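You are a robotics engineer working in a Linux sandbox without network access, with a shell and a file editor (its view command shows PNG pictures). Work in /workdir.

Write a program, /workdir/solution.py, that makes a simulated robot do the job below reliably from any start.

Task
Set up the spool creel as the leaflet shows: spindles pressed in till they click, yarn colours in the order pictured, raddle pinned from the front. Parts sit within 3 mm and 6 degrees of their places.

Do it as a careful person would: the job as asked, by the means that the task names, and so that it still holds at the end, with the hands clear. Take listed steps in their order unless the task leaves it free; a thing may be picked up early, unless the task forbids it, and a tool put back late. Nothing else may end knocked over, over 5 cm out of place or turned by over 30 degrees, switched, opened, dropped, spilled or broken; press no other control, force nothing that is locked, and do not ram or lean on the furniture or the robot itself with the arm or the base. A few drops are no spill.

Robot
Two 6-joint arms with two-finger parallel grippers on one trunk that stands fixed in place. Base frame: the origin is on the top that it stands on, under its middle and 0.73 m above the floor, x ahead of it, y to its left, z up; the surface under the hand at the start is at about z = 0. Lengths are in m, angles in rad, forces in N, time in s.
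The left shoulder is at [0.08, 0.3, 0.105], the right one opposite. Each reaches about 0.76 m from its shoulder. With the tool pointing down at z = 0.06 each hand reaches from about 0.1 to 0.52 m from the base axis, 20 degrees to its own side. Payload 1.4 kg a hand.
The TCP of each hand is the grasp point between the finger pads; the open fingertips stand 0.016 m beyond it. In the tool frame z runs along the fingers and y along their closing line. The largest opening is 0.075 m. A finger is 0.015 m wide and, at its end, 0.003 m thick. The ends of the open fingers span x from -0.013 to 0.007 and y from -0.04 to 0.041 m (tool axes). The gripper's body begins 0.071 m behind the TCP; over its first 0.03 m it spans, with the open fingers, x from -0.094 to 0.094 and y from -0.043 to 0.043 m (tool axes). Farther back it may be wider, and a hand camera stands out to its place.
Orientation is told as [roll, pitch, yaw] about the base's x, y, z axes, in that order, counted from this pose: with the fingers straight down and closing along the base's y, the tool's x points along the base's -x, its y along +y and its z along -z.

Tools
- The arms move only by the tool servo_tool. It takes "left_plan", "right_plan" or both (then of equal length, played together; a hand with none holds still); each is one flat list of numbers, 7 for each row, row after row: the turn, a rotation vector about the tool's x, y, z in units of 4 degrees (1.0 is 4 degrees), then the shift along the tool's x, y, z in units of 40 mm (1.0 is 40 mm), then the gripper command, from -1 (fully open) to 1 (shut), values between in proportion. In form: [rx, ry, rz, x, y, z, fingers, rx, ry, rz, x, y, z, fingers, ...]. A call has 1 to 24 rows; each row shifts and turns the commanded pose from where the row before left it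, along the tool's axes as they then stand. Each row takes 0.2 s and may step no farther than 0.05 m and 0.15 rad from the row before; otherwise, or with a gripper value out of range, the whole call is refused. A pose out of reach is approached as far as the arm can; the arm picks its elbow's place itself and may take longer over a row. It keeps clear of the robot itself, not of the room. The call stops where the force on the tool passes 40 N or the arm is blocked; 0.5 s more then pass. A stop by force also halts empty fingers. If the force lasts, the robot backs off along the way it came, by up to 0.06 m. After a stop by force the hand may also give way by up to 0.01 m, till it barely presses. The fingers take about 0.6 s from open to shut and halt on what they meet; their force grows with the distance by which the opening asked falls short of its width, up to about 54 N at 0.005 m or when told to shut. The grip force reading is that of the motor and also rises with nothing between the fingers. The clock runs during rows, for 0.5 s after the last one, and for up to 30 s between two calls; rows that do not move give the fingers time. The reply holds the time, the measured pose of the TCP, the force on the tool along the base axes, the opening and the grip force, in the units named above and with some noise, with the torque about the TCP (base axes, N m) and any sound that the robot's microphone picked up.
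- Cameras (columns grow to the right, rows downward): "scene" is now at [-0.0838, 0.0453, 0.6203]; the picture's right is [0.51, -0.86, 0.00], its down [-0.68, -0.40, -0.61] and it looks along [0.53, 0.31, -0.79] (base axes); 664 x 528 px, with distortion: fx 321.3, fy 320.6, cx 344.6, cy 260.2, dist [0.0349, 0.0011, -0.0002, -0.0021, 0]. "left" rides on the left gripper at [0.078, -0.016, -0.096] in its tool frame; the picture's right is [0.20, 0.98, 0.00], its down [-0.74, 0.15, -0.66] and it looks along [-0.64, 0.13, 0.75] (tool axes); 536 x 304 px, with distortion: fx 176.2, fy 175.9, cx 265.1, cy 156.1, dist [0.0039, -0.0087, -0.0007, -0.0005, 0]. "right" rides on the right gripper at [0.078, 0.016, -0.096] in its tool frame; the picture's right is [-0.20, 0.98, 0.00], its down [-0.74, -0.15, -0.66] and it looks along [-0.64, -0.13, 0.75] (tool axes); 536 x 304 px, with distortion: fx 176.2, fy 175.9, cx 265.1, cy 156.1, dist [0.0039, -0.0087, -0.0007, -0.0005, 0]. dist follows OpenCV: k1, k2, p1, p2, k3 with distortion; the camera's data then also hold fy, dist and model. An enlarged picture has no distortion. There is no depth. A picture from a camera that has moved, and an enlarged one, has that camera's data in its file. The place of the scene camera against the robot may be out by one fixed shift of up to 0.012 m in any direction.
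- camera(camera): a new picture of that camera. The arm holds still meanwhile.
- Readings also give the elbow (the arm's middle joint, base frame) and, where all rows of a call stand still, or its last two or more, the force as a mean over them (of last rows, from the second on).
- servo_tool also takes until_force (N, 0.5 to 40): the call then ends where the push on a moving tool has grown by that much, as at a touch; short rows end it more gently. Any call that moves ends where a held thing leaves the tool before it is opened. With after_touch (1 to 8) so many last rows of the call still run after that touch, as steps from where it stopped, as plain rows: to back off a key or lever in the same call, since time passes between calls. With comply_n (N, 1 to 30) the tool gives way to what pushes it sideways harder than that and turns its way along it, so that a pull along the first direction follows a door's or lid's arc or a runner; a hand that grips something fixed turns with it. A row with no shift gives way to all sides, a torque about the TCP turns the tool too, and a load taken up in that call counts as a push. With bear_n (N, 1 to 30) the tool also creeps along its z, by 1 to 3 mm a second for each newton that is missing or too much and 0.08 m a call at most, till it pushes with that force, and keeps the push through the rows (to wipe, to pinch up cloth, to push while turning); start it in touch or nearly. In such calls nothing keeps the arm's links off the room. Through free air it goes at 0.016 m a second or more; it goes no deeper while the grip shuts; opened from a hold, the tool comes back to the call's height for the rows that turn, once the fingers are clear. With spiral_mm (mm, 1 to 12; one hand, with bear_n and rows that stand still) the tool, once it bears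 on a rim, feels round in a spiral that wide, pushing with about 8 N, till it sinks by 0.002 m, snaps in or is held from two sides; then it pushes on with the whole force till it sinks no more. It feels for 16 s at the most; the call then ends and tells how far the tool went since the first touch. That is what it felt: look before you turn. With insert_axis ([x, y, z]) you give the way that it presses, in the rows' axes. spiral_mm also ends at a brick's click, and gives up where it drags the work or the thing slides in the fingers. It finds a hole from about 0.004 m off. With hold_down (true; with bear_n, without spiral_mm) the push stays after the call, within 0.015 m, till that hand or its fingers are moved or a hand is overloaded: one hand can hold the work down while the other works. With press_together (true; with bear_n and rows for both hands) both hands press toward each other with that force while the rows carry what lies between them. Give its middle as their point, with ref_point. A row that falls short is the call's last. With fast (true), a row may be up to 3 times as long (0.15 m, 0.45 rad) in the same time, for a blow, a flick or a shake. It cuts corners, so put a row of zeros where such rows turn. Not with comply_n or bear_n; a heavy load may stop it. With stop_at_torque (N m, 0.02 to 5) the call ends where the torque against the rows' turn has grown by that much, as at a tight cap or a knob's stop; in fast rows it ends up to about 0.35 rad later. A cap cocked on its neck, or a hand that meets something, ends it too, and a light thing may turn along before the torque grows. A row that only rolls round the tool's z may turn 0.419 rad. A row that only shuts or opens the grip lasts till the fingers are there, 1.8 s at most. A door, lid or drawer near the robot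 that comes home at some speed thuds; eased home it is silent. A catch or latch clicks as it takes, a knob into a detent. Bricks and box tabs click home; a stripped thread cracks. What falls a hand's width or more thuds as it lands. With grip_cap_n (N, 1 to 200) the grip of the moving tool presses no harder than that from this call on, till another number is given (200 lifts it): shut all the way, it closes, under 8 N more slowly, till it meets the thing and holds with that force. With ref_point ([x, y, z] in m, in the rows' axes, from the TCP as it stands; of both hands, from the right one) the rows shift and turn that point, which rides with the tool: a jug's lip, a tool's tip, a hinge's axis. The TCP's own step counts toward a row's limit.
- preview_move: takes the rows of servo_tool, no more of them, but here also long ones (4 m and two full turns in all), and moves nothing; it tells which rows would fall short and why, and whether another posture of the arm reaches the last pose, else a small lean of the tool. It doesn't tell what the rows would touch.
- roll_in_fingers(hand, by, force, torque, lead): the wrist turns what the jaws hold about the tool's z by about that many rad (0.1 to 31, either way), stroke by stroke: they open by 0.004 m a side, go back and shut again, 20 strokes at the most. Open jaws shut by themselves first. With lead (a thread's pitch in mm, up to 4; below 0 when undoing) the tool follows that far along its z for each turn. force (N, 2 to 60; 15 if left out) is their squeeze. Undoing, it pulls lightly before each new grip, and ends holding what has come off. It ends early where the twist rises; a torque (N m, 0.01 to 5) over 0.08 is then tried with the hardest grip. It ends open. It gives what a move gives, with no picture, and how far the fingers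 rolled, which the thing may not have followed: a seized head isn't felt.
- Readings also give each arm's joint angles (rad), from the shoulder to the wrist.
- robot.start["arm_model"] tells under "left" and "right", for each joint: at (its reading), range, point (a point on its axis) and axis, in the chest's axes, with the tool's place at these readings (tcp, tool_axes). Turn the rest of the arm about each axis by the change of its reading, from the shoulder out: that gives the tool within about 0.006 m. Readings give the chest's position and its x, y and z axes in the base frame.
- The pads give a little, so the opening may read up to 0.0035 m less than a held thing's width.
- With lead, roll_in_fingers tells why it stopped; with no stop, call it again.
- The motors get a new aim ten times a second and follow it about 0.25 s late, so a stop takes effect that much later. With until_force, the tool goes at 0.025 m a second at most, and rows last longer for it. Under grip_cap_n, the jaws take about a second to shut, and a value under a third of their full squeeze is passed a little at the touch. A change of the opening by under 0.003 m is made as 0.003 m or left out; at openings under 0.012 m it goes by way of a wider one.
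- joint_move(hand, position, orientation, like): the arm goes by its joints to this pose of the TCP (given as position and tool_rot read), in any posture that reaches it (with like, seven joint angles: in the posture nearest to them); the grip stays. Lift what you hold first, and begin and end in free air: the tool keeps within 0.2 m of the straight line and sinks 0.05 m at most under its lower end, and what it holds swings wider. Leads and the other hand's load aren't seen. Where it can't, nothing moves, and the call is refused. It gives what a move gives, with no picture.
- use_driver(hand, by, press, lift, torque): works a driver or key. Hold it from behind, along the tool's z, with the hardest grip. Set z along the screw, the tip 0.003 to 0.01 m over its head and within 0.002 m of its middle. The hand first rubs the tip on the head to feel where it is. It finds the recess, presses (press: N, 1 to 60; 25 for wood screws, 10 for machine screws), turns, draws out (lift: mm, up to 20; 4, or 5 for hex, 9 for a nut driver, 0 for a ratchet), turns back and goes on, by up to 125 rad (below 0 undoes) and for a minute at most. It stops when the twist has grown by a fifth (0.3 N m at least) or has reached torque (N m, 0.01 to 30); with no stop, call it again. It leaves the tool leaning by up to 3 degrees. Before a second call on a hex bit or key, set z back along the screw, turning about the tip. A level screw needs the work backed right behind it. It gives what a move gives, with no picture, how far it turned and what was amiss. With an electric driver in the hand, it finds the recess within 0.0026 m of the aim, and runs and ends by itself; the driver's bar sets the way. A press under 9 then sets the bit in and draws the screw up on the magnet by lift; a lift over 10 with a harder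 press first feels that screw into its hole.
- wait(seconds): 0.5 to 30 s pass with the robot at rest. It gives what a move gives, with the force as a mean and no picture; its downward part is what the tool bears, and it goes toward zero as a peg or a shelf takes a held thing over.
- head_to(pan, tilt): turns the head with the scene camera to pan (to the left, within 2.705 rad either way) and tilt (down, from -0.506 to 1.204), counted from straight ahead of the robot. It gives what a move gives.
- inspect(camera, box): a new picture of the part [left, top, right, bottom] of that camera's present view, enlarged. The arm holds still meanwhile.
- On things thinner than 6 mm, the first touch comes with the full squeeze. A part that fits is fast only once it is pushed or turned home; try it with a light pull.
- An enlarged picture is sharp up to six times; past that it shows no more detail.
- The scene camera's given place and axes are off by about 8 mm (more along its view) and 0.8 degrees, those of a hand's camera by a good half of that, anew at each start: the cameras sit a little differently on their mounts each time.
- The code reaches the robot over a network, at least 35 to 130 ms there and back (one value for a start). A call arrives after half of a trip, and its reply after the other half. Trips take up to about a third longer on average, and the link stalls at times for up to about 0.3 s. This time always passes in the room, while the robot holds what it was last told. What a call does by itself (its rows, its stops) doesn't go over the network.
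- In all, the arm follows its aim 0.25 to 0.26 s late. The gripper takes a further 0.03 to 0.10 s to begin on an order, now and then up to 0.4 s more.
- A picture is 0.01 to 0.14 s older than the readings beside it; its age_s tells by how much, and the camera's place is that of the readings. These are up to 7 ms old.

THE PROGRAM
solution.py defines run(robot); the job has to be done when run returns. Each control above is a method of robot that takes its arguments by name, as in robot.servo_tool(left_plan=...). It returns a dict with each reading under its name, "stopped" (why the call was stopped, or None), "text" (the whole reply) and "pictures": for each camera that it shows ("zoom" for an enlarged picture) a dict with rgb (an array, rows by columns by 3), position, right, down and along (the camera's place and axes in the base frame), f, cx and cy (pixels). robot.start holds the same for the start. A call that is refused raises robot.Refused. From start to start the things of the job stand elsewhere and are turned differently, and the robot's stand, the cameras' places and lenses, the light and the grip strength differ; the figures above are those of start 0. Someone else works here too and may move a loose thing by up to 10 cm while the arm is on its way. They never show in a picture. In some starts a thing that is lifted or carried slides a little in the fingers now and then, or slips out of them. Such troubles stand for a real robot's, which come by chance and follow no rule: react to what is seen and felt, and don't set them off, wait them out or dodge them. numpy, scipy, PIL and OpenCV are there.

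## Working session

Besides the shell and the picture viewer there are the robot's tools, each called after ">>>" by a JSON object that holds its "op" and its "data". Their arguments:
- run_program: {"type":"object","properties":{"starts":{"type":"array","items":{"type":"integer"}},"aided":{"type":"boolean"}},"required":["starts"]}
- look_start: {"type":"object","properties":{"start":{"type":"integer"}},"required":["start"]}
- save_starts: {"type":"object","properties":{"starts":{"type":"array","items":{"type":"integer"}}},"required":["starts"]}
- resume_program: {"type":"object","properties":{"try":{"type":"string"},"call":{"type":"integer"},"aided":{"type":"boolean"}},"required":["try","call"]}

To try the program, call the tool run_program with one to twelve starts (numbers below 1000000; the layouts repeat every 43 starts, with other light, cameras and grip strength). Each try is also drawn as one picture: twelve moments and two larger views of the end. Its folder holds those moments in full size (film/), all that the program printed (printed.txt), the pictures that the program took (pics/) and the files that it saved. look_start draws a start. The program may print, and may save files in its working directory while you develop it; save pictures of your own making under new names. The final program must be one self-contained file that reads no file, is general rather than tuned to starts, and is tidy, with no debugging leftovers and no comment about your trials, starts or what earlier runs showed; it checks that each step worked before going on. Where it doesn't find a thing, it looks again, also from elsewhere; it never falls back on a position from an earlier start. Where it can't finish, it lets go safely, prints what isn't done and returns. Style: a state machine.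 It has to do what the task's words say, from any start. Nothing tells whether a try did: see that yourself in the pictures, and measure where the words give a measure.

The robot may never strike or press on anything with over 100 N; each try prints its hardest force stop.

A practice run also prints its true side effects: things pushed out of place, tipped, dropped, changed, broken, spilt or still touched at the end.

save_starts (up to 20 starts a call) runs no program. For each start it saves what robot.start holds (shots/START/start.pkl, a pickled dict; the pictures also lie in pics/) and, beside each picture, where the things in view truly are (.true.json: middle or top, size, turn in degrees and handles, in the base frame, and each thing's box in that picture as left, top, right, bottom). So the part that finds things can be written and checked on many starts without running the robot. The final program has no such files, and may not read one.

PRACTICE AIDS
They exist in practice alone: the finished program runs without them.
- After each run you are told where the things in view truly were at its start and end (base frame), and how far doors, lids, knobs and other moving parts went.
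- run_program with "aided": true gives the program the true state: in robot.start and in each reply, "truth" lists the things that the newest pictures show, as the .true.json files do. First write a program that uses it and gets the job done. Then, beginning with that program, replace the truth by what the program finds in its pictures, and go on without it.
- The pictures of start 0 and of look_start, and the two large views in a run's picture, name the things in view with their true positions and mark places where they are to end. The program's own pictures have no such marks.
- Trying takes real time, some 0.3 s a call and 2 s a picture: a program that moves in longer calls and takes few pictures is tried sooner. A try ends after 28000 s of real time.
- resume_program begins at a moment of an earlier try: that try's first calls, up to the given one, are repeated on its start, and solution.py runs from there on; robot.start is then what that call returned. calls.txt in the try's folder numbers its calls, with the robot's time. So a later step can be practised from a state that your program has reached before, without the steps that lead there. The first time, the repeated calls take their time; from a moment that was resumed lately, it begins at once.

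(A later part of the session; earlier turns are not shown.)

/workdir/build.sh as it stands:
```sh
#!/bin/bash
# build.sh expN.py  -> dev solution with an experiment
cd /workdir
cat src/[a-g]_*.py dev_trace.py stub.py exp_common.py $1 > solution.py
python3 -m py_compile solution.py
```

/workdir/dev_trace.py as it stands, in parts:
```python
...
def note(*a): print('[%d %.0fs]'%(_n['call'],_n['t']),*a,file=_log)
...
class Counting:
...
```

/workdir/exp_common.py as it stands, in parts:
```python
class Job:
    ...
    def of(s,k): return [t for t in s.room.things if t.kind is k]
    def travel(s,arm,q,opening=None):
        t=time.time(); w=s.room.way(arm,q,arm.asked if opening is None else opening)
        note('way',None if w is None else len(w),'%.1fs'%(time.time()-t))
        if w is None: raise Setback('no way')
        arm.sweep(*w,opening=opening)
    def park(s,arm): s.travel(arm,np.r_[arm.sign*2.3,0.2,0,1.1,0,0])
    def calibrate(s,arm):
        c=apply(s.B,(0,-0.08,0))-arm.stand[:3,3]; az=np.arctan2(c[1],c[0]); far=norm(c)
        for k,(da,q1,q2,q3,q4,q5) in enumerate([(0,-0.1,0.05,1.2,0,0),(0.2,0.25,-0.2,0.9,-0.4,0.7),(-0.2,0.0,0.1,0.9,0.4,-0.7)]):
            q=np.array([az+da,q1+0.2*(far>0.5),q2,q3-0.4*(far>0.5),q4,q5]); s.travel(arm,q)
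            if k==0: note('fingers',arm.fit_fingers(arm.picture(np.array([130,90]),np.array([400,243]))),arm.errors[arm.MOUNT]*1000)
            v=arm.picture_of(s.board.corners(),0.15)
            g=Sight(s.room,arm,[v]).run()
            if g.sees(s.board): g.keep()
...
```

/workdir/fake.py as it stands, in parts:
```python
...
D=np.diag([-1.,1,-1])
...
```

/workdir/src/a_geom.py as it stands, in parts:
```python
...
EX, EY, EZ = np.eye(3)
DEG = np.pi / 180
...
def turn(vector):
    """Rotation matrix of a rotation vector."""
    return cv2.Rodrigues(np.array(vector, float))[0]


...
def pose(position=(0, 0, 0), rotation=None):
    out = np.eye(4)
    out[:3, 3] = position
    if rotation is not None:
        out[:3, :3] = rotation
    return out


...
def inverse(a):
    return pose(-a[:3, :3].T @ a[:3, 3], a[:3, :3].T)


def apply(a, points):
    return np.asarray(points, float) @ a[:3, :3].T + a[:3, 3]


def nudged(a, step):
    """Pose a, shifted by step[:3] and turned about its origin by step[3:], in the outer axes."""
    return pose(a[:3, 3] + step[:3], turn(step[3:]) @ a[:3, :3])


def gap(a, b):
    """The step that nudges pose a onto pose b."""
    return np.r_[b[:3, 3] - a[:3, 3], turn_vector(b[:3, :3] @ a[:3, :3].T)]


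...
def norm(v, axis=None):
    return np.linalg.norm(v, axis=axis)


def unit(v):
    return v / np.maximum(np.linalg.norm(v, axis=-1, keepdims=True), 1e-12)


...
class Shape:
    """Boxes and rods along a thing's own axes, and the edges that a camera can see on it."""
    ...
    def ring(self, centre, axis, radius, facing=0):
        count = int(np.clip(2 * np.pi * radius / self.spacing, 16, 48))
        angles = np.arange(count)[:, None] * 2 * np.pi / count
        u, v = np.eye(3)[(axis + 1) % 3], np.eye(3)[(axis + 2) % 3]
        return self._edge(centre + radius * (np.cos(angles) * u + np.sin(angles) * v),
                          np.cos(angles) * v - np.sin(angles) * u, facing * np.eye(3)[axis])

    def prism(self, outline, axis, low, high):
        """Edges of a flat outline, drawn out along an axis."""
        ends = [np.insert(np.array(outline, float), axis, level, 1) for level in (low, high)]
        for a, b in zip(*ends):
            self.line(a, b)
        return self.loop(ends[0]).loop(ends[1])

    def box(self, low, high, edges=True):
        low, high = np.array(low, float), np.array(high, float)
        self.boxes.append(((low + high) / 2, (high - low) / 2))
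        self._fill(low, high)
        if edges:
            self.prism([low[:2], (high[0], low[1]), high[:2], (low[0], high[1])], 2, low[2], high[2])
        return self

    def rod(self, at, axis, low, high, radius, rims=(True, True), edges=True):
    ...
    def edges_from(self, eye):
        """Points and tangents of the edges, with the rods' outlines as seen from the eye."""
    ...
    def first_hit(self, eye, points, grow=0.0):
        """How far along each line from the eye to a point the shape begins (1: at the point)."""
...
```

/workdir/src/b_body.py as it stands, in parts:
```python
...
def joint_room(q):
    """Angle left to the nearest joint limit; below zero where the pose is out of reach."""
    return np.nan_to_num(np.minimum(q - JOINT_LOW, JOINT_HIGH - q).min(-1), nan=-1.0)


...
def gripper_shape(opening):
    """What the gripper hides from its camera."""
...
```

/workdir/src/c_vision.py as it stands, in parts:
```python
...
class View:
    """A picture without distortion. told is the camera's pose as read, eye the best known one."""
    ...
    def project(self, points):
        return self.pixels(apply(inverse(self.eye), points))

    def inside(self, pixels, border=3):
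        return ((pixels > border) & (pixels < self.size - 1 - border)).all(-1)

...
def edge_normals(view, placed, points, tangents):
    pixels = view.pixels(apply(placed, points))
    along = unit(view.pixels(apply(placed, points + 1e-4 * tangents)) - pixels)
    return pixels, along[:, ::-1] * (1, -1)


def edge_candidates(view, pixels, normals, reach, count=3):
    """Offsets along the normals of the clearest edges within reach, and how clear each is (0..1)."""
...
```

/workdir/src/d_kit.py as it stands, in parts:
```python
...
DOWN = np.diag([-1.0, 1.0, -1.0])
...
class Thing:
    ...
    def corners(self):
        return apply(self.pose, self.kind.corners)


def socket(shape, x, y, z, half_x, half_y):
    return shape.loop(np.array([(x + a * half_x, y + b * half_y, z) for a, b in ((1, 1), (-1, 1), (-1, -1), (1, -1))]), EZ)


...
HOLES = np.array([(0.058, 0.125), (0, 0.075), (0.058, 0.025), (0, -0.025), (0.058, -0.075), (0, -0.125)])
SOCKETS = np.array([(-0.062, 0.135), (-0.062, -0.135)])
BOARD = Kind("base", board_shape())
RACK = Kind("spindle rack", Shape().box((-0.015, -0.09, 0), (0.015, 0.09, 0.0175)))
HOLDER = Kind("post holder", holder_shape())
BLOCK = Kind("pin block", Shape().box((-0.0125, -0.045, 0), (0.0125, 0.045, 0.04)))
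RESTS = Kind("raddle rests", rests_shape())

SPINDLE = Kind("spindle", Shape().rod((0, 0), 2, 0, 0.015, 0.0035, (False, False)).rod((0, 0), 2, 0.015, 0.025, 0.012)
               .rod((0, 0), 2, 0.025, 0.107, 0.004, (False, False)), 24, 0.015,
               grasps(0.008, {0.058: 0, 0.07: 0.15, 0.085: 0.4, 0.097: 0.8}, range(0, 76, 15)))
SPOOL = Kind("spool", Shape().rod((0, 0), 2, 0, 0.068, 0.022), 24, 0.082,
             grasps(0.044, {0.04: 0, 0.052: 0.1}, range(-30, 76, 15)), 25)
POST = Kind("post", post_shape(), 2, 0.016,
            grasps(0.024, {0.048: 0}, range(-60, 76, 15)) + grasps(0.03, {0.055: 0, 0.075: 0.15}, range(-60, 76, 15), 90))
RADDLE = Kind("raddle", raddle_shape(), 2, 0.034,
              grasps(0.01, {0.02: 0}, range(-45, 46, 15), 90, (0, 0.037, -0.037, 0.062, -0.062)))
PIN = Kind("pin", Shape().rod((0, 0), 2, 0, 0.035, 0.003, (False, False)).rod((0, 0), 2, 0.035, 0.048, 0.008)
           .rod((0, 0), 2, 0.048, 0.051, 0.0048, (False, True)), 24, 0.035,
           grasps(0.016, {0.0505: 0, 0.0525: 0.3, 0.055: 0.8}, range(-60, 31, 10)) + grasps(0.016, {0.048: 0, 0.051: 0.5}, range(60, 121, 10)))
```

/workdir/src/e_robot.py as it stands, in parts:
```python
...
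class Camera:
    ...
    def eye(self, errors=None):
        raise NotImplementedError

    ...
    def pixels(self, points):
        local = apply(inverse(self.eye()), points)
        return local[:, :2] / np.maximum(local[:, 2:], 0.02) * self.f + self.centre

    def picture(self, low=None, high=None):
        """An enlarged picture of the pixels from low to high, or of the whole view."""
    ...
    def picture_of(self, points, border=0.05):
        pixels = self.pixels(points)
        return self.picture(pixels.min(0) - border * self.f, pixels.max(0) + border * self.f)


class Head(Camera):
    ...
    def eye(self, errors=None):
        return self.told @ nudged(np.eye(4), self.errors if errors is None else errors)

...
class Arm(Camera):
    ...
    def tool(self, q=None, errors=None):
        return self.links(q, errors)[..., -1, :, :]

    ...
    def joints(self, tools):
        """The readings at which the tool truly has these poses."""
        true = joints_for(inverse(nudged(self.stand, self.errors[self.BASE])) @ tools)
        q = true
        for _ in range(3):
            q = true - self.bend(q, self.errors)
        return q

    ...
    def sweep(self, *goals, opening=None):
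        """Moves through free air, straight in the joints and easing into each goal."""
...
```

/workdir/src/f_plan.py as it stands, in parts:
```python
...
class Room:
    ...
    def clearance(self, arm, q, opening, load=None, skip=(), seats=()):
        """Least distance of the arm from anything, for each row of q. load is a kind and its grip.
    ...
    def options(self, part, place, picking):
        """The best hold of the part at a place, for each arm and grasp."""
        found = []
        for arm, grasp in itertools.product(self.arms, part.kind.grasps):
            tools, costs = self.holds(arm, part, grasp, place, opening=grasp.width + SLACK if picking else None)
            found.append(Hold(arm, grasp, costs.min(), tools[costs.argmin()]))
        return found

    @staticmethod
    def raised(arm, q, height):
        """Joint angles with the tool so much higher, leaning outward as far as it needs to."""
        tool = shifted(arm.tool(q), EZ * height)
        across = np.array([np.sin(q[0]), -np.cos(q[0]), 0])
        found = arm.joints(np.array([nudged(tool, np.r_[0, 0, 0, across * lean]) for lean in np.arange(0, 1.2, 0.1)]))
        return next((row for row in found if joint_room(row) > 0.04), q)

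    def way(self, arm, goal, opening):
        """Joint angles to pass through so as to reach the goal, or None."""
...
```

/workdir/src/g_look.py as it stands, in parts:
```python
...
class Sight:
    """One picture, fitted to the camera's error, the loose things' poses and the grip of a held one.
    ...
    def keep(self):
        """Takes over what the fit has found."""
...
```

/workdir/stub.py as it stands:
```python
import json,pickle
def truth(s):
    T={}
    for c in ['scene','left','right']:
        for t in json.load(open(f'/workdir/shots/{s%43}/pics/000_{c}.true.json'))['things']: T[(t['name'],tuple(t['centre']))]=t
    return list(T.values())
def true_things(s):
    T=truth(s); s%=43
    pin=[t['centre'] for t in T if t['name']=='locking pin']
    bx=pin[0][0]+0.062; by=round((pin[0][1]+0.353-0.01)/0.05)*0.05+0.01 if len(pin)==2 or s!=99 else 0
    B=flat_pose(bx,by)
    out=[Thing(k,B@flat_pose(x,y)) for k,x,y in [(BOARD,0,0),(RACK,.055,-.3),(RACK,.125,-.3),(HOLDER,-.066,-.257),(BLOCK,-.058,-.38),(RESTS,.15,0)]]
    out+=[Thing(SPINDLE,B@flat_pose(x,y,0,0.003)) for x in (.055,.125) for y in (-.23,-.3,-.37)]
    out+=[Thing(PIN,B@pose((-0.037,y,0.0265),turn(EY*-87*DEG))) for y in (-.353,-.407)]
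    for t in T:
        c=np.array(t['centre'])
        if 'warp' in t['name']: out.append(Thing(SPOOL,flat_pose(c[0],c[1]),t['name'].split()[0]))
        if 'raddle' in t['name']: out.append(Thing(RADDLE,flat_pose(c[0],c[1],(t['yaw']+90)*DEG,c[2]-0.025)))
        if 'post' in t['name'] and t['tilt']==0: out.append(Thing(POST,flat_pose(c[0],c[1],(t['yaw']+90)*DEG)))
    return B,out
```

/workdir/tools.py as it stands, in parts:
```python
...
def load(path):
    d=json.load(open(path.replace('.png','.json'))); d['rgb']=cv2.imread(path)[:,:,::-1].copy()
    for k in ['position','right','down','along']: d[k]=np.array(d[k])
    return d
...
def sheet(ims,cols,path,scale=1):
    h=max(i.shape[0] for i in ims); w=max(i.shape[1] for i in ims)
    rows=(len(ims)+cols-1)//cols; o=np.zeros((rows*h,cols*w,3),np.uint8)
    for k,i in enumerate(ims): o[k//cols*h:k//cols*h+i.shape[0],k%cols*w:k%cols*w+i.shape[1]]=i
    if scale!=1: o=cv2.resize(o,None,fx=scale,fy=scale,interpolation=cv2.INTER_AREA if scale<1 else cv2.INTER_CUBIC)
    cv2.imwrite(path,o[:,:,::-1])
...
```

```bash
cd /workdir && grep -n -B1 "deep\|back\|\] seen" runs/024*/out.txt | grep pic | cut -c1-150; ls runs/024*/pics | tail -4; python3 - <<'E'
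from tools import *
import re
t=open(glob.glob('runs/024*/out.txt')[0]).read().split('\n')
k=[i for i,l in enumerate(t) if ' deep ' in l][0]; n=int(t[k-1].split('pic')[1].split()[0]); print(n)
a=cv2.imread(glob.glob('runs/024*/fit%03d.jpg'%n)[0])[:,804:,::-1]; b=cv2.imread(glob.glob('runs/024*/fit%03d.jpg'%(n-1))[0])[:,804:,::-1]
sheet([a[60:400,200:600],b[60:400,200:600]],2,'view/a.png',1.6)
E
```

```text
22-[46 52s]    pic 10 l f282 r8 spindle 0.84/85 base 0.95/67 | [ 0.3 -0.4 -0.2  0.  -0.1 -0.1] [ 0.   0.1 -0.4  0.   0.2 -0. ]
24-[49 53s]    pic 11 l f281 r8 spindle 0.85/85 base 0.95/64 | [ 0.3  0.3 -0.3  0.1 -0.1  0. ] [-0.   0.  -0.1  0.   0.1 -0. ]
27-[66 64s]    pic 13 l f281 r8 spindle 0.84/85 base 0.92/67 | [ 0.6 -0.6 -0.2 -0.1 -0.1 -0.1] [-0.  0.  0.  0.  0. -0.]
29-[69 65s]    pic 14 l f281 r8 spindle 0.84/84 base 0.93/64 | [ 0.2 -0.2  0.   0.1 -0.1 -0.1] [-0.1  0.  -0.   0.   0.1 -0. ]
32-[85 75s]    pic 16 l f280 r8 spindle 0.83/84 base 0.94/66 | [-0.   0.2 -0.1  0.  -0.   0.1] [-0.   0.  -0.  -0.   0.1  0. ]
34-[88 76s]    pic 17 l f280 r8 spindle 0.84/84 base 0.92/66 | [ 0.5  0.  -0.1  0.  -0.2 -0.1] [-0. -0.  0. -0.  0.  0.]
37-[102 85s]    pic 19 l f280 r8 spindle 0.84/84 base 0.96/66 | [-0.1  0.3 -0.1  0.  -0.   0.1] [ 0.  0.  0.  0. -0. -0.]
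39-[105 86s]    pic 20 l f280 r8 spindle 0.84/84 base 0.96/67 | [ 0.4  0.3 -0.1  0.  -0.1  0. ] [-0.   0.   0.   0.   0.1 -0. ]
42-[121 96s]    pic 22 l f280 r8 spindle 0.83/84 base 0.96/68 | [ 0.2 -0.6  0.1 -0.1 -0.1 -0.1] [-0.  0. -0.  0.  0. -0.]
44-[124 98s]    pic 23 l f280 r8 spindle 0.83/84 base 0.93/67 | [-0.1  0.1  0.3  0.1  0.   0.1] [ 0. -0. -0.  0.  0. -0.]
47-[133 102s]    pic 25 l f280 r8 spindle 0.83/84 base 0.98/68 | [-0.   0.1 -0.   0.  -0.  -0. ] [ 0.  0. -0.  0. -0. -0.]
49-[136 104s]    pic 26 l f280 r8 spindle 0.83/84 base 0.93/64 | [ 0.4 -0.2  0.2  0.  -0.1 -0. ] [-0. -0.  0. -0.  0.  0.]
52-[150 112s]    pic 28 l f280 r8 spindle 0.83/84 base 0.97/66 | [ 0.2 -0.   0.  -0.  -0.1 -0. ] [-0.  0.  0. -0.  0.  0.]
54-[153 113s]    pic 29 l f280 r8 spindle 0.84/84 base 0.94/67 | [ 0.2  0.3  0.3  0.1 -0.1  0. ] [ 0. -0. -0. -0. -0.  0.]
57-[166 121s]    pic 31 l f280 r8 spindle 0.84/84 base 0.96/68 | [ 0.1  0.2  0.  -0.  -0.1 -0. ] [ 0.  0. -0.  0. -0. -0.]
59-[169 122s]    pic 32 l f280 r8 spindle 0.85/84 base 0.96/67 | [ 0.1  0.1  0.2  0.  -0.1  0.1] [ 0.  0. -0. -0. -0.  0.]
63-[190 136s]    pic 35 l f280 r8 spindle 0.87/84 base 0.93/62 | [ 0.1  0.1  0.1  0.  -0.1  0.1] [ 0.  -0.  -0.2  0.   0.1 -0. ]
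73-[199 142s]    pic 36 l f279 r8 spindle 0.88/83 base 0.94/63 | [ 0.7  0.7  0.8  0.2 -0.3  0. ] [-0.2  0.  -0.1 -0.  -0.5  0. ]
75-[202 143s]    pic 37 l f281 r8 spindle 0.87/84 base 0.96/62 | [-0.4 -0.6 -0.6 -0.2  0.2 -0. ] [ 0.3 -0.   0.1 -0.   0.3  0. ]
92-[237 180s]    pic 45 l f247 r8 spindle 0.81/86 base 0.96/158 | [-0.1  0.1  0.   0.1 -0.1  0.1] [ 0.2 -0.  -0.4  0.  -0.1 -0. ]
94-[240 182s]    pic 46 l f250 r8 spindle 0.76/86 base 0.92/160 | [ 0.6 -0.4  0.1 -0.  -0.1 -0.3] [ 0.2 -0.  -0.1 -0.  -0.3  0. ]
97-[257 192s]    pic 48 l f246 r8 spindle 0.80/86 base 0.96/159 | [-0.1 -0.1  0.  -0.   0.  -0. ] [ 0.1  0.  -0.  -0.  -0.2  0. ]
99-[260 194s]    pic 49 l f251 r8 spindle 0.77/86 base 0.93/154 | [ 0.1  0.2  0.6  0.1 -0.2  0.1] [ 0.1 -0.  -0.  -0.  -0.1  0. ]
102-[271 200s]    pic 51 l f248 r8 spindle 0.79/93 base 0.95/156 | [-0.   0.  -0.1 -0.  -0.  -0. ] [ 0.  -0.  -0.  -0.1 -0.   0. ]
104-[274 201s]    pic 52 l f251 r8 spindle 0.76/96 base 0.91/156 | [-0.1  0.2  0.1  0.  -0.   0. ] [ 0.1 -0.  -0.  -0.1 -0.1  0. ]
107-[284 206s]    pic 54 l f249 r8 spindle 0.71/101 base 0.93/158 | [-0.2 -0.1 -0.3 -0.   0.1 -0.1] [ 0.  -0.   0.  -0.  -0.1  0. ]
109-[287 208s]    pic 55 l f251 r8 spindle 0.72/99 base 0.92/160 | [-0.1  0.2  0.3  0.1 -0.   0.1] [ 0.1 -0.  -0.  -0.  -0.1  0. ]
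112-[303 218s]    pic 57 l f249 r8 spindle 0.70/103 base 0.94/154 | [ 0.3  0.2 -0.   0.1 -0.  -0.1] [ 0. -0. -0. -0. -0.  0.]
114-[306 219s]    pic 58 l f251 r8 spindle 0.71/102 base 0.92/155 | [-0.1  0.4  0.6  0.1 -0.2  0.1] [ 0.   0.  -0.  -0.  -0.1  0. ]
117-[321 228s]    pic 60 l f249 r8 spindle 0.70/104 base 0.92/156 | [ 0.1  0.  -0.1 -0.  -0.  -0. ] [ 0.  0.  0.  0. -0. -0.]
119-[324 230s]    pic 61 l f251 r8 spindle 0.71/103 base 0.91/153 | [-0.   0.3  0.4  0.1 -0.1 -0.1] [ 0. -0. -0. -0.  0.  0.]
122-[340 239s]    pic 63 l f248 r8 spindle 0.70/105 base 0.95/155 | [ 0.1 -0.   0.1 -0.  -0.   0. ] [ 0. -0. -0.  0. -0. -0.]
124-[343 241s]    pic 64 l f251 r8 spindle 0.70/103 base 0.94/152 | [ 0.2 -0.1  0.4  0.1 -0.1 -0.1] [ 0.  0.  0.  0. -0. -0.]
127-[358 250s]    pic 66 l f251 r8 spindle 0.69/104 base 0.94/156 | [ 0.  -0.   0.   0.  -0.1  0.1] [-0. -0.  0.  0. -0. -0.]
129-[361 251s]    pic 67 l f251 r8 spindle 0.71/103 base 0.94/158 | [-0.1 -0.1  0.9  0.1 -0.2  0. ] [ 0. -0. -0. -0.  0.  0.]
405_zoom.json
405_zoom.png
406_zoom.json
406_zoom.png
35
```

View /workdir/view/a.png

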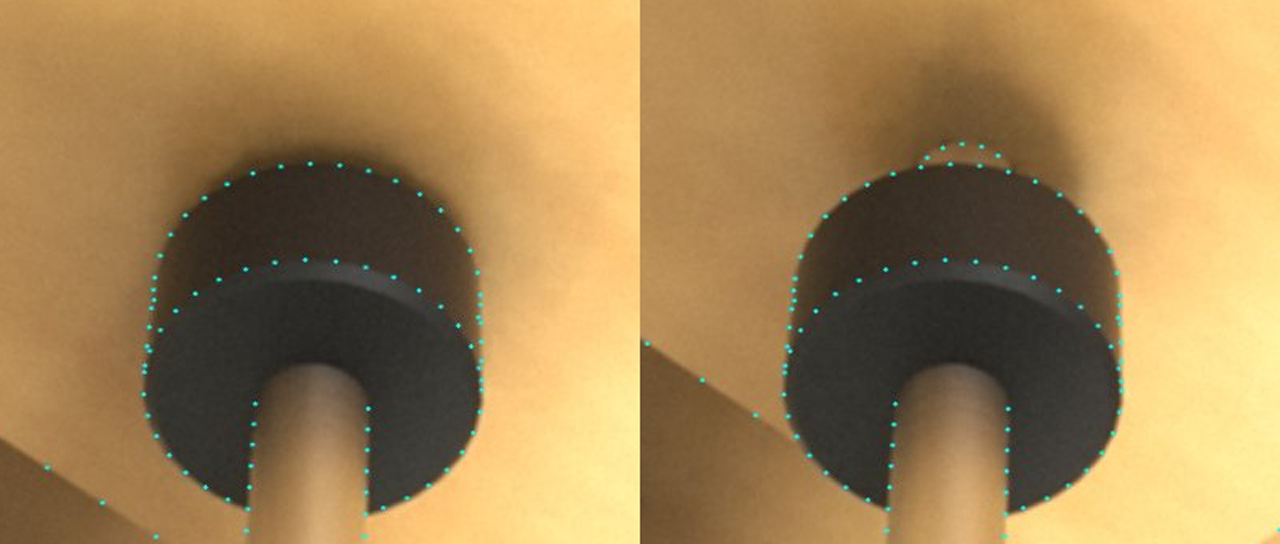

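```bash
cd /workdir && python3 - <<'E'
from tools import *
g=lambda n: cv2.imread(glob.glob('runs/024*/fit%03d.jpg'%n)[0])[20:250,804+290:804+520,::-1]
sheet([g(n) for n in (45,46,48,49,54,55,57,58)],4,'view/a.png',1.35)
E
```

```text
(no output)
```

View /workdir/view/a.png

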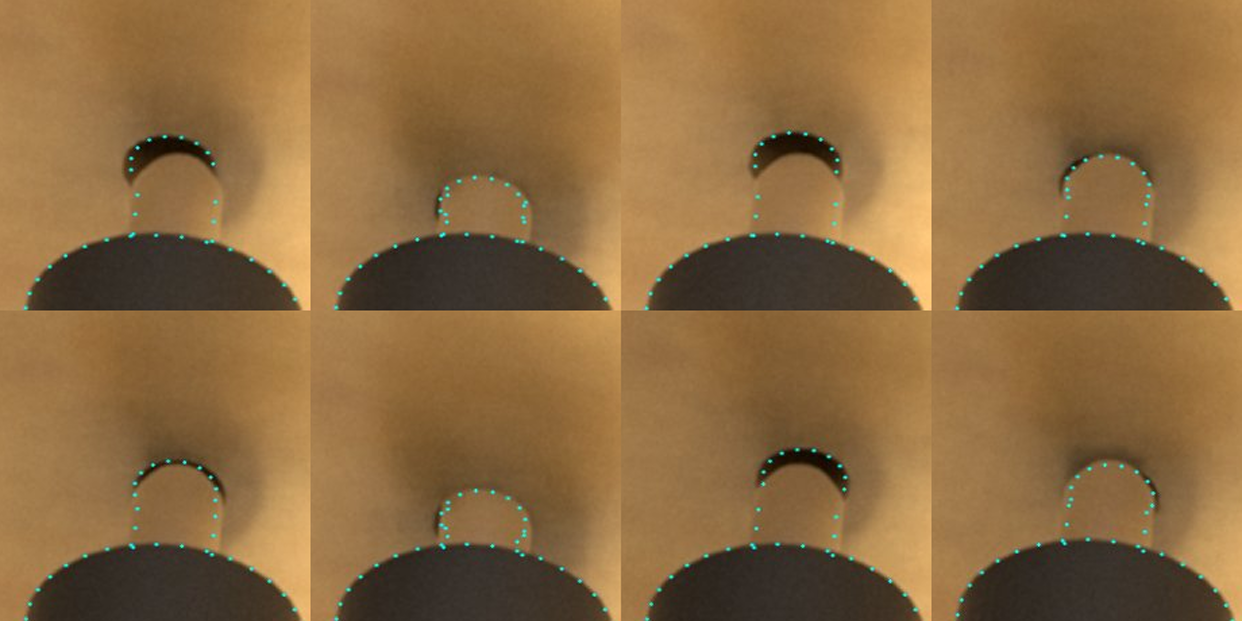

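```bash
cd /workdir && python3 - <<'E'
s=open('src/f_plan.py').read()
s=s.replace('''    @staticmethod
    def raised(''','''    def viewpoints(self, arm, target, distance):
        """Joint angles at which the hand's camera has a point in plain view, the handiest first."""
        seat = arm.seat()
        ahead = seat[:3, 3] + distance * unit(np.array([-0.4, -0.3 * np.sign(seat[1, 3]), 1]))
        outward = np.arctan2(*(target - arm.stand[:3, 3])[1::-1])
        tools = np.array([pose(target, turn(EZ * (outward + yaw * DEG)) @ turn(-EY * tilt * DEG) @ DOWN) @ pose(-ahead)
                          for yaw in range(-120, 121, 20) for tilt in range(-45, 61, 15)])
        q = arm.joints(tools)
        q = q[joint_room(q) > 0.1]
        q = q[self.clearance(arm, q, arm.asked) > 0.015] if len(q) else q
        return q[np.argsort(0.3 * q[:, 5] ** 2 + q[:, 4] ** 2 + 0.1 / joint_room(q).clip(0, 0.4))]

    @staticmethod
    def raised(''')
open('src/f_plan.py','w').write(s)
E
cat > exp6.py <<'E'
def run(robot):
    j=Job(Counting(robot))
    for a in j.arms: a.sweep(np.array([0,-0.1,0.03,1.2,0,0]))
    L,R=j.arms; shots=[]; T=j.room.things[:-1]
    posts=j.of(POST); sp=sorted(j.of(SPOOL),key=lambda t:t.pose[1,3])
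    def shoot(arm,targets):
        v=arm.picture(); g=Sight(j.room,arm,[v]).run()
        if max(g.support.values(),default=0)<0.6: note('bad'); return
        g.keep(); views=[v]
        for pts in targets:
            px=arm.pixels(pts)
            if v.inside(v.project(pts.mean(0)),25): views.append(arm.picture_of(pts,0.03))
        shots.append(dict(cam=arm.name,eye=arm.eye(),seat=arm.seat(),opening=arm.opening,views=[(w.rgb,w.f,w.centre) for w in views]))
    def ball(p,r): return np.array(p)+r*np.vstack([np.eye(3),-np.eye(3)])
    B=lambda *p: apply(j.B,p); rad=j.of(RADDLE)[0]
    def tour(arm,spots,targets,n):
        for spot in spots:
            Q=j.room.viewpoints(arm,spot,0.2); D=unit((arm.tool(Q)@arm.seat())[:,:3,3]-spot); ch=[0]
            for k in range(n-1): ch.append(int(np.argmin((D@D[ch].T).max(1))))
            for k in ch:
                try: j.travel(arm,Q[k])
                except Setback: continue
                shoot(arm,[t for t in targets if norm(t.mean(0)-spot)<0.16])
    j.park(R); j.calibrate(L)
    tg=[ball(B(*h,.024),.008) for h in HOLES[[0,1,4,5]]]+[ball(B(*h,.024),.012) for h in SOCKETS]+[ball(apply(rad.pose,(0,y,.025)),.03) for y in(.12,-.12)]+[t.corners() for t in sp[:3]]
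    tg+=[ball(apply(t.pose,(0,0,z)),.015) for t in j.of(SPINDLE)[::3] for z in (.022,.1)]+[ball(B(-.066,-.257,.01),.05)]
    tour(L,[B(0.05,.15,.02),B(0.05,-.15,.02),B(-0.05,-.17,.02)],tg,5)
    j.park(L); j.calibrate(R)
    tg=[t.corners() for t in posts+j.of(PIN)]+[ball(apply(t.pose,(0,0,z)),.015) for t in j.of(SPINDLE)[2::3] for z in (.022,.1)]+[ball(apply(t.pose,(0,0,.01)),.015) for t in posts]+[ball(B(-.058,-.38,.02),.05)]
    tour(R,[B(-0.05,-.41,.03),B(0.11,-.42,.03)],tg,7)
    pickle.dump((shots,[(t.kind.name,t.pose) for t in T]),open('cal.pkl','wb'))
E
./build.sh exp6.py && python3 fake.py 0 2>&1 | tail -3
```

```text
(no output)
```

>>> {"op": "run_program", "data": {"starts": [0]}}

```text
start 0: the program ran to its end; ended at 296 s after 308 calls; force stops 0; side effects: none; picture: runs/025_start0/film.png
truly, at the start (base frame, m): blue warp spool middle [0.327, 0.695, 0.034], turned -92.0 degrees; orange warp spool middle [0.136, 0.556, 0.034], turned -98.0 degrees; cream warp spool middle [0.49, 0.687, 0.034], turned -93.0 degrees; green warp spool middle [0.102, 0.663, 0.034], turned 119.0 degrees; yellow warp spool middle [0.268, 0.574, 0.034], turned -91.0 degrees; red warp spool middle [0.506, 0.609, 0.034], turned 124.0 degrees; forked post middle [0.45, -0.089, 0.043], turned 79.0 degrees; forked post middle [0.247, -0.087, 0.043], turned 136.0 degrees; raddle middle [0.458, 0.36, 0.027], turned -90.0 degrees; locking pin middle [0.246, 0.007, 0.028], turned -90.0 degrees; locking pin middle [0.246, -0.047, 0.028], turned -90.0 degrees; spool spindle middle [0.363, 0.13, 0.057], turned -90.0 degrees; spool spindle middle [0.363, 0.06, 0.057], turned -90.0 degrees; spool spindle middle [0.363, -0.01, 0.057], turned -90.0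 degrees; spool spindle middle [0.433, 0.13, 0.057], turned -90.0 degrees; spool spindle middle [0.433, 0.06, 0.057], turned -90.0 degrees
truly, at the end (base frame, m): blue warp spool middle [0.327, 0.695, 0.034], turned -92.0 degrees; cream warp spool middle [0.49, 0.687, 0.034], turned -93.0 degrees; yellow warp spool middle [0.268, 0.574, 0.034], turned -91.0 degrees; red warp spool middle [0.506, 0.609, 0.034], turned 124.0 degrees; forked post middle [0.45, -0.089, 0.043], turned 79.0 degrees; forked post middle [0.247, -0.087, 0.043], turned 136.0 degrees; raddle middle [0.458, 0.36, 0.027], turned -90.0 degrees; locking pin middle [0.246, 0.007, 0.028], turned -90.0 degrees; locking pin middle [0.246, -0.047, 0.028], turned -90.0 degrees; spool spindle middle [0.363, 0.13, 0.057], turned -90.0 degrees; spool spindle middle [0.363, 0.06, 0.057], turned -90.0 degrees; spool spindle middle [0.363, -0.01, 0.057], turned -90.0 degrees; spool spindle middle [0.433, 0.13, 0.057], turned -90.0 degrees; spool spindle middle [0.433, 0.06, 0.057], turned -90.0 degrees; spool spindle middle [0.433, -0.01, 0.057], turned -90.0 degrees; spacer middle [0.423, -0.17, 0.019], turned -90.0 degrees
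```

```bash
cd /workdir && cat > t_cal.py <<'E'
from tools import *
exec(''.join(open(f).read() for f in sorted(glob.glob('src/[a-d]_*.py'))))
shots,T=pickle.load(open(glob.glob('runs/025*/cal.pkl')[0],'rb'))
def crops(p,n,size,skip=0):
    out=[]
    for s in shots:
        c=apply(inverse(s['eye']),p); best=None
        for rgb,f,ce in s['views'][1:]:
            u=c[:2]/c[2]*f+ce
            if c[2]>0 and abs(u[0]-268)<120 and abs(u[1]-152)<50 and (best is None or f>best[0]): best=(f,rgb,u)
        if best:
            f,rgb,u=best; k=200/(size*f/c[2]); M=np.array([[k,0,100-k*u[0]],[0,k,100-k*u[1]]]); out.append((-f/c[2],cv2.warpAffine(rgb,M,(200,200),flags=cv2.INTER_CUBIC)[::-1,::-1]))
    out.sort(key=lambda e:e[0]); return [o[1] for o in out[skip:skip+n]]+[np.zeros((200,200,3),np.uint8)]*(n-len(out[skip:skip+n]))
if __name__=='__main__':
    print(len(shots),sum(len(s['views']) for s in shots))
    g=lambda n:[p for k,p in T if k==n]
    ims=crops(apply(g('pin')[1],(0,0,.03)),6,.07)+crops(apply(g('post')[0],(0,0,.012)),3,.045)+crops(apply(g('post')[0],(0,0,.07)),3,.055)
    ims+=crops(apply(g('spindle')[5],(0,0,.1)),2,.025)+crops(apply(g('spindle')[5],(0,0,.02)),2,.04)+crops(np.array([.268,.574,.05]),2,.08)
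    ims+=crops(apply(g('raddle')[0],(0,.125,.02)),3,.06)+crops(np.array([.308-.062,.36-.135,.024]),3,.035)
    sheet(ims,6,'view/a.png')
E
python3 t_cal.py
```

```text
29 213
```

View /workdir/view/a.png

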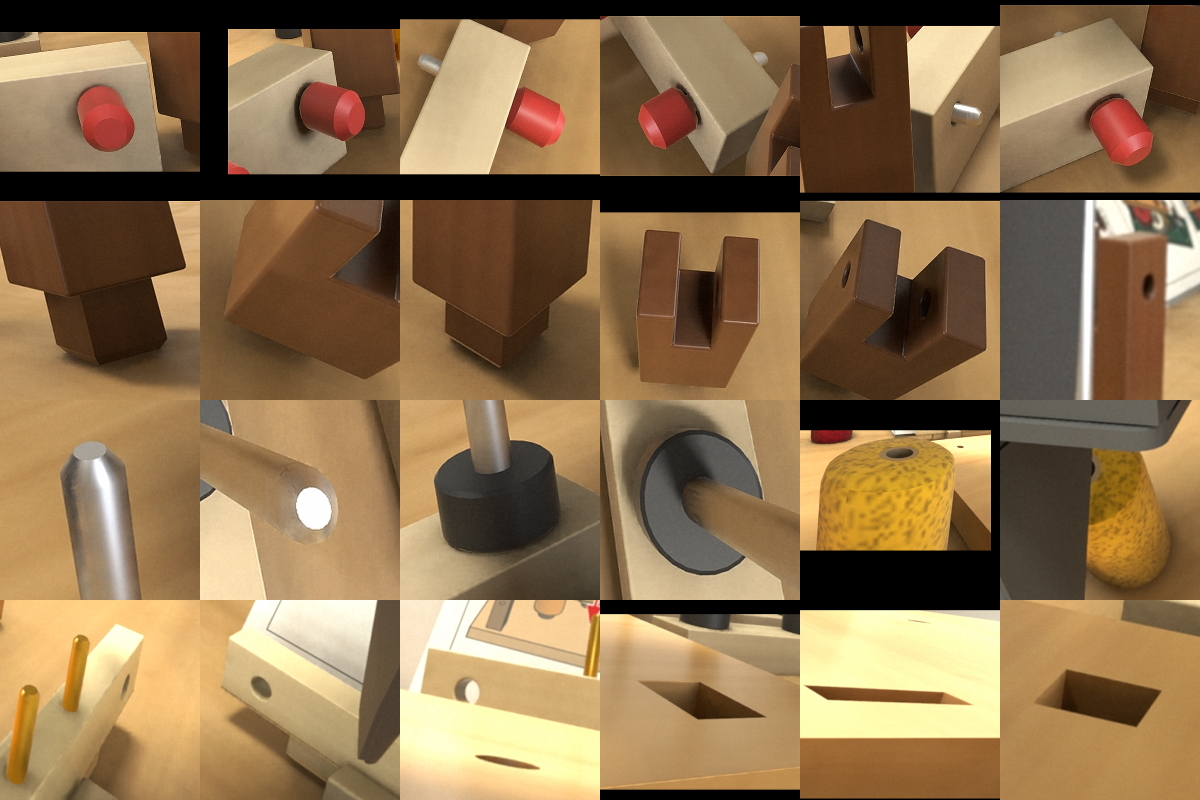

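```bash
cd /workdir && cat > t_bundle.py <<'E'
from t_cal import *
import sys,os
D=dict(b_hx=87,b_hy=170,b_top=24,b_cx=0,b_cy=0,b_hole=4.2,b_sx=9.25,b_sy=7.25,b_sox=-62,b_soy=135,
 k_hx=15,k_hy=90,k_top=17.5,h_hx=22,h_hy=52.5,h_top=18,h_sx=10,h_sy=8,h_sp=32.5,l_hx=12.5,l_hy=45,l_top=40,
 r_in=6.6,r_out=15.6,r_hy=12,r_y=90,r_top=16.5,
 s_r=12,s_z0=15,s_z1=25,s_ri=11,s_zi=26,s_shaft=4,s_top=108,s_rt=2.2,
 o_r=22,o_z0=2,o_z1=66,o_ri=19,o_zi=68,o_bore=5,
 p_hx=15,p_hy=12,p_tx=9,p_ty=7,p_t0=2,p_sh=16,p_slot=5.5,p_floor=62,p_top=86,p_eye=73,p_er=3.5,
 d_hx=5,d_keel=122.5,d_kz=10,d_hy=150,d_top=30,d_ey=135,d_ez=20,d_er=3.65,d_p0=25,d_pp=24.5,d_pr=2,d_pz=49,
 n_r=3,n_k0=35,n_k1=48,n_kr=8,n_k2=51,n_er=4.8)
class O:
    def __init__(s,d): s.__dict__={k:v/1000+1.234e-8 for k,v in d.items()}
def build(name,dd):
    d=O(dd)
    if name=='base':
        s=Shape().box((d.b_cx-d.b_hx,d.b_cy-d.b_hy,0),(d.b_cx+d.b_hx,d.b_cy+d.b_hy,d.b_top))
        for x,y in HOLES: s.ring((x,y,d.b_top),2,d.b_hole,1)
        for g in(1,-1): socket(s,d.b_sox,g*d.b_soy,d.b_top,d.b_sx,d.b_sy)
        return s
    if name=='spindle rack': return Shape().box((-d.k_hx,-d.k_hy,0),(d.k_hx,d.k_hy,d.k_top))
    if name=='post holder':
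        s=Shape().box((-d.h_hx,-d.h_hy,0),(d.h_hx,d.h_hy,d.h_top))
        for g in(1,-1): socket(s,0,g*d.h_sp,d.h_top,d.h_sx,d.h_sy)
        return s
    if name=='pin block': return Shape().box((-d.l_hx,-d.l_hy,0),(d.l_hx,d.l_hy,d.l_top))
    if name=='raddle rests':
        s=Shape()
        for y,g in itertools.product((d.r_y,-d.r_y),(1,-1)):
            a,b=sorted((g*d.r_in,g*d.r_out)); s.box((a,y-d.r_hy,0),(b,y+d.r_hy,d.r_top))
        return s
    if name=='spindle': return Shape().rod((0,0),2,d.s_z0,d.s_z1,d.s_r).ring((0,0,d.s_zi),2,d.s_ri,1).rod((0,0),2,d.s_zi,.104,d.s_shaft,(False,False)).ring((0,0,d.s_top),2,d.s_rt,1)
    if name=='spool': return Shape().rod((0,0),2,d.o_z0,d.o_z1,d.o_r).ring((0,0,d.o_zi),2,d.o_ri,1).ring((0,0,d.o_zi),2,d.o_bore,1)
    if name=='post':
        s=Shape().box((-d.p_tx,-d.p_ty,d.p_t0),(d.p_tx,d.p_ty,d.p_sh)).box((-d.p_hx,-d.p_hy,d.p_sh),(d.p_hx,d.p_hy,d.p_floor),False)
        h=[(d.p_hx,d.p_sh),(d.p_hx,d.p_top),(d.p_slot,d.p_top),(d.p_slot,d.p_floor)]; s.prism(h+[(-x,z) for x,z in h[::-1]],1,-d.p_hy,d.p_hy)
        for g in(1,-1):
            a,b=sorted((g*d.p_slot,g*d.p_hx)); s.box((a,-d.p_hy,d.p_floor),(b,d.p_hy,d.p_top),False).ring((g*d.p_hx,0,d.p_eye),0,d.p_er,g)
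        return s
    if name=='raddle':
        s=Shape().box((-d.d_hx,-d.d_keel,0),(d.d_hx,d.d_keel,d.d_kz),False).box((-d.d_hx,-d.d_hy,d.d_kz),(d.d_hx,d.d_hy,d.d_top),False)
        h=[(d.d_keel,0),(d.d_keel,d.d_kz),(d.d_hy,d.d_kz),(d.d_hy,d.d_top)]; s.prism(h+[(-y,z) for y,z in h[::-1]],0,-d.d_hx,d.d_hx)
        for e in(1,-1):
            for g in(1,-1): s.ring((g*d.d_hx,e*d.d_ey,d.d_ez),0,d.d_er,g)
            for k in range(4): s.rod((0,e*(d.d_p0+k*d.d_pp)),2,d.d_top,d.d_pz,d.d_pr,(False,False))
        return s
    if name=='pin': return Shape().rod((0,0),2,.002,d.n_k0,d.n_r,(False,False)).rod((0,0),2,d.n_k0,d.n_k1,d.n_kr).rod((0,0),2,d.n_k1,d.n_k2,d.n_er,(False,True),False).ring((0,0,d.n_k2),2,d.n_er,1)
PRE={'base':'b','spindle rack':'k','post holder':'h','pin block':'l','raddle rests':'r','spindle':'s','spool':'o','post':'p','raddle':'d','pin':'n'}
def mkview(rgb,f,c): return View(dict(rgb=rgb,f=f,cx=c[0],cy=c[1],position=[0,0,0],right=EX,down=EY,along=EZ))
for s in shots: s['V']=[mkview(*v) for v in s['views']]; [setattr(v,'smooth',v.smooth) for v in s['V']]
names=[k for k,_ in T]; P=[p.copy() for _,p in T]; P0=[p.copy() for p in P]; D0=dict(D); keys=list(D); E=[s['eye'].copy() for s in shots]
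sig={'base':[1e-6]*6,'spindle':[1e-3,1e-3,1e-6,.02,.02,1e-6],'pin':[2e-3,2e-3,2e-3,1e-6,.05,.05],'raddle':[2e-3,2e-3,1e-6,1e-6,.03,.01],'post':[2e-3,2e-3,1e-6,1e-6,1e-6,.03],'spool':[2e-3,2e-3,1e-6,1e-6,1e-6,1e-6]}
if os.path.exists('bundle.pkl') and len(sys.argv)>1: D1,P,E=pickle.load(open('bundle.pkl','rb')); D.update({k:v for k,v in D1.items() if k in D})
nS,nT=len(shots),len(T); N=6*nS+6*nT+len(keys)
for reach_mm,w in ([(4,1.5),(3,1),(2,.5),(1.2,.3),(.8,.15),(.6,.1),(.6,.1)] if len(sys.argv)==1 else [(.6,.1)]*2):
    H=np.zeros((N,N)); g=np.zeros(N); S={n:build(n,D) for n in set(names)}; SD={k:build([n for n in PRE if PRE[n]==k[0]][0],{**D,k:D[k]+1e-3}) for k in keys}; hit=collections.defaultdict(list)
    for i,s in enumerate(shots):
        C=[inverse(E[i])@p for p in P]; grip=(gripper_shape(s['opening']),inverse(s['seat']),.001)
        for t,n in enumerate(names):
            eye=inverse(C[t])[:3,3]; pts,tan=S[n].edges_from(eye); loc=apply(C[t],pts)
            k=(loc[:,2]>.03)&(norm(loc,1)<.42)&(norm(np.cross(tan,unit(pts-eye)),1)>.15)&s['V'][0].inside(s['V'][0].pixels(loc))
            if not k.any(): continue
            k&=S[n].first_hit(eye,pts,-.0002)>1-.0008/norm(loc,1)
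            for sh,pl,gr in [(S[m],C[u],.0003) for u,m in enumerate(names) if u!=t]+[grip]:
                if k.any(): b=inverse(pl); k[k]=sh.first_hit(b[:3,3],apply(b,loc[k]),gr)>1-.002/norm(loc[k],1)
            dk=[(q,SD[q].edges_from(eye)[0]) for q in keys if q[0]==PRE[n]]; dk=[(q,p) for q,p in dk if len(p)==len(pts)]
            for v in s['V']:
                m=k&v.inside(v.pixels(loc),6)
                if m.sum()<3: continue
                p=pts[m]; px,nr=edge_normals(v,C[t],p,tan[m]); sc=v.f/np.median(loc[m,2])/1000
                off,cl=edge_candidates(v,px,nr,max(2,int(reach_mm*sc)+1)); wd=max(w*sc,.6)
                W=cl*np.exp(-.5*(off/wd)**2); W/=W.sum(1,keepdims=True)+.3; wt=W.sum(1); r=(W*off).sum(1)
                sl=lambda Cn,pp=p:((v.pixels(apply(Cn,pp))-px)*nr).sum(1)
                J=[sl(inverse(nudged(E[i],1e-6*e))@P[t])/1e-6 for e in np.eye(6)]+[sl(inverse(E[i])@nudged(P[t],1e-6*e))/1e-6 for e in np.eye(6)]+[sl(C[t],pp[m])/1e-3 for q,pp in dk]
                J=np.array(J).T; idx=np.r_[6*i+np.arange(6),6*nS+6*t+np.arange(6),[6*(nS+nT)+keys.index(q) for q,_ in dk]].astype(int)
                H[np.ix_(idx,idx)]+=J.T@(wt[:,None]*J)/wd**2; g[idx]+=J.T@r/wd**2; hit[n].append(wt)
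    pr=np.r_[np.tile([.005]*3+[.02]*3,nS),np.concatenate([sig.get(n,[2e-3,2e-3,1e-6,1e-6,1e-6,1e-6]) for n in names]),np.ones(len(keys))]
    x0=np.r_[np.zeros(6*nS),np.concatenate([gap(a,b) for a,b in zip(P0,P)]),[D[k]-D0[k] for k in keys]]
    H+=np.diag(pr**-2); x=np.linalg.solve(H,g-x0/pr**2)
    E=[nudged(e,x[6*i:6*i+6]) for i,e in enumerate(E)]; P=[nudged(p,x[6*(nS+t):6*(nS+t)+6]) for t,p in enumerate(P)]
    for k,v in zip(keys,x[6*(nS+nT):]): D[k]+=v
print({n:round(np.concatenate(h).mean(),2) for n,h in hit.items()})
sd=np.sqrt(np.diag(np.linalg.inv(H)))[6*(nS+nT):]
for c in PRE.values(): print(' '.join('%s %.2f(%.2f)'%(k,D[k],s) for k,s in zip(keys,sd) if k[0]==c))
for n,a,b in zip(names,P0,P):
    if n not in('spool','base'): print(n,((b[:3,3]-P0[0][:3,3])*1000).round(2),(gap(a,b)[3:]/DEG).round(2))
pickle.dump((D,P,E),open('bundle.pkl','wb'))
E
time python3 t_bundle.py
```

```text
{'base': np.float64(0.6), 'raddle rests': np.float64(0.43), 'spool': np.float64(0.5), 'raddle': np.float64(0.56), 'spindle rack': np.float64(0.61), 'post holder': np.float64(0.61), 'pin block': np.float64(0.59), 'spindle': np.float64(0.59), 'pin': np.float64(0.53), 'post': np.float64(0.6)}
b_hx 87.06(0.02) b_hy 170.02(0.02) b_top 24.07(0.01) b_cx 0.03(0.02) b_cy -0.01(0.02) b_hole 4.11(0.01) b_sx 9.19(0.01) b_sy 7.22(0.01) b_sox -62.04(0.03) b_soy 134.99(0.02)
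k_hx 14.95(0.01) k_hy 90.01(0.02) k_top 17.74(0.01)
h_hx 21.94(0.01) h_hy 52.27(0.02) h_top 17.60(0.01) h_sx 10.04(0.02) h_sy 8.05(0.01) h_sp 32.49(0.02)
l_hx 12.40(0.01) l_hy 44.88(0.01) l_top 39.58(0.01)
r_in 5.95(0.04) r_out 14.78(0.03) r_hy 11.82(0.02) r_y 90.06(0.03) r_top 17.08(0.03)
s_r 11.90(0.00) s_z0 15.29(0.01) s_z1 26.18(0.01) s_ri 11.96(0.01) s_zi 26.20(0.01) s_shaft 3.99(0.00) s_top 107.11(0.03) s_rt 2.00(0.01)
o_r 21.76(0.01) o_z0 0.68(0.06) o_z1 65.66(0.03) o_ri 20.89(0.03) o_zi 66.36(0.04) o_bore 3.99(0.07)
p_hx 14.72(0.01) p_hy 11.74(0.01) p_tx 9.07(0.01) p_ty 6.99(0.01) p_t0 1.56(0.03) p_sh 16.05(0.02) p_slot 5.54(0.01) p_floor 61.65(0.03) p_top 85.45(0.03) p_eye 72.83(0.04) p_er 3.51(0.02)
d_hx 4.88(0.01) d_keel 122.21(0.05) d_kz 11.06(0.03) d_hy 149.87(0.03) d_top 31.41(0.02) d_ey 135.00(0.03) d_ez 21.13(0.02) d_er 3.84(0.01) d_p0 24.98(0.02) d_pp 25.03(0.01) d_pr 1.91(0.01) d_pz 49.00(1.00)
n_r 2.27(0.02) n_k0 34.81(0.53) n_k1 48.05(0.53) n_kr 7.92(0.01) n_k2 51.04(0.53) n_er 4.93(0.01)
spindle rack [  54.94 -300.      0.  ] [-0. -0. -0.]
spindle rack [ 125.02 -300.05   -0.  ] [ 0. -0. -0.]
post holder [ -65.12 -257.45    0.  ] [-0. -0. -0.]
pin block [ -57.58 -380.11    0.  ] [ 0. -0.  0.]
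raddle rests [150.24   0.12  -0.  ] [ 0. -0.  0.]
spindle [  54.98 -229.97    3.  ] [ 0.02  0.03 -0.  ]
spindle [  54.98 -300.11    3.  ] [0.03 0.06 0.  ]
spindle [  54.96 -370.15    3.  ] [0.07 0.05 0.  ]
spindle [ 125.07 -230.02    3.  ] [0.02 0.05 0.  ]
spindle [ 125.11 -300.11    3.  ] [0.04 0.01 0.  ]
spindle [ 125.02 -370.19    3.  ] [0.06 0.03 0.  ]
pin [ -36.8  -353.39   28.15] [-0.   -4.98 -0.39]
pin [ -36.87 -407.11   27.87] [-0.   -4.74  0.11]
post [ 142.11 -449.02    0.  ] [0.   0.   0.08]
post [ -61.15 -447.21   -0.  ] [-0.    0.    0.07]
raddle [149.83   0.01   2.  ] [-0.    0.43  0.03]
real	0m21.070s
user	0m20.783s
sys	0m0.344s
```

```bash
cd /workdir && python3 - <<'E'
import t_cal
from t_cal import *
D,P,E=pickle.load(open('bundle.pkl','rb'))
for s,e in zip(shots,E): s['eye']=e
g=lambda n:[p for (k,_),p in zip(T,P) if k==n]
def big(p,n,size,skip=0): return [cv2.resize(c,(300,300),interpolation=cv2.INTER_CUBIC) for c in crops(p,n,size,skip)]
ims=big(np.array([.506,.609,.05]),2,.07)+big(np.array([.268,.574,.04]),2,.09,2)
ims+=big(apply(g('raddle')[0],(0,-.12,.008)),4,.045)
ims+=big(apply(g('pin')[0],(0,0,.004)),2,.025)+big(apply(g('pin')[1],(0,0,.004)),2,.025)
sheet(ims,4,'view/a.png')
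E
```

```text
(no output)
```

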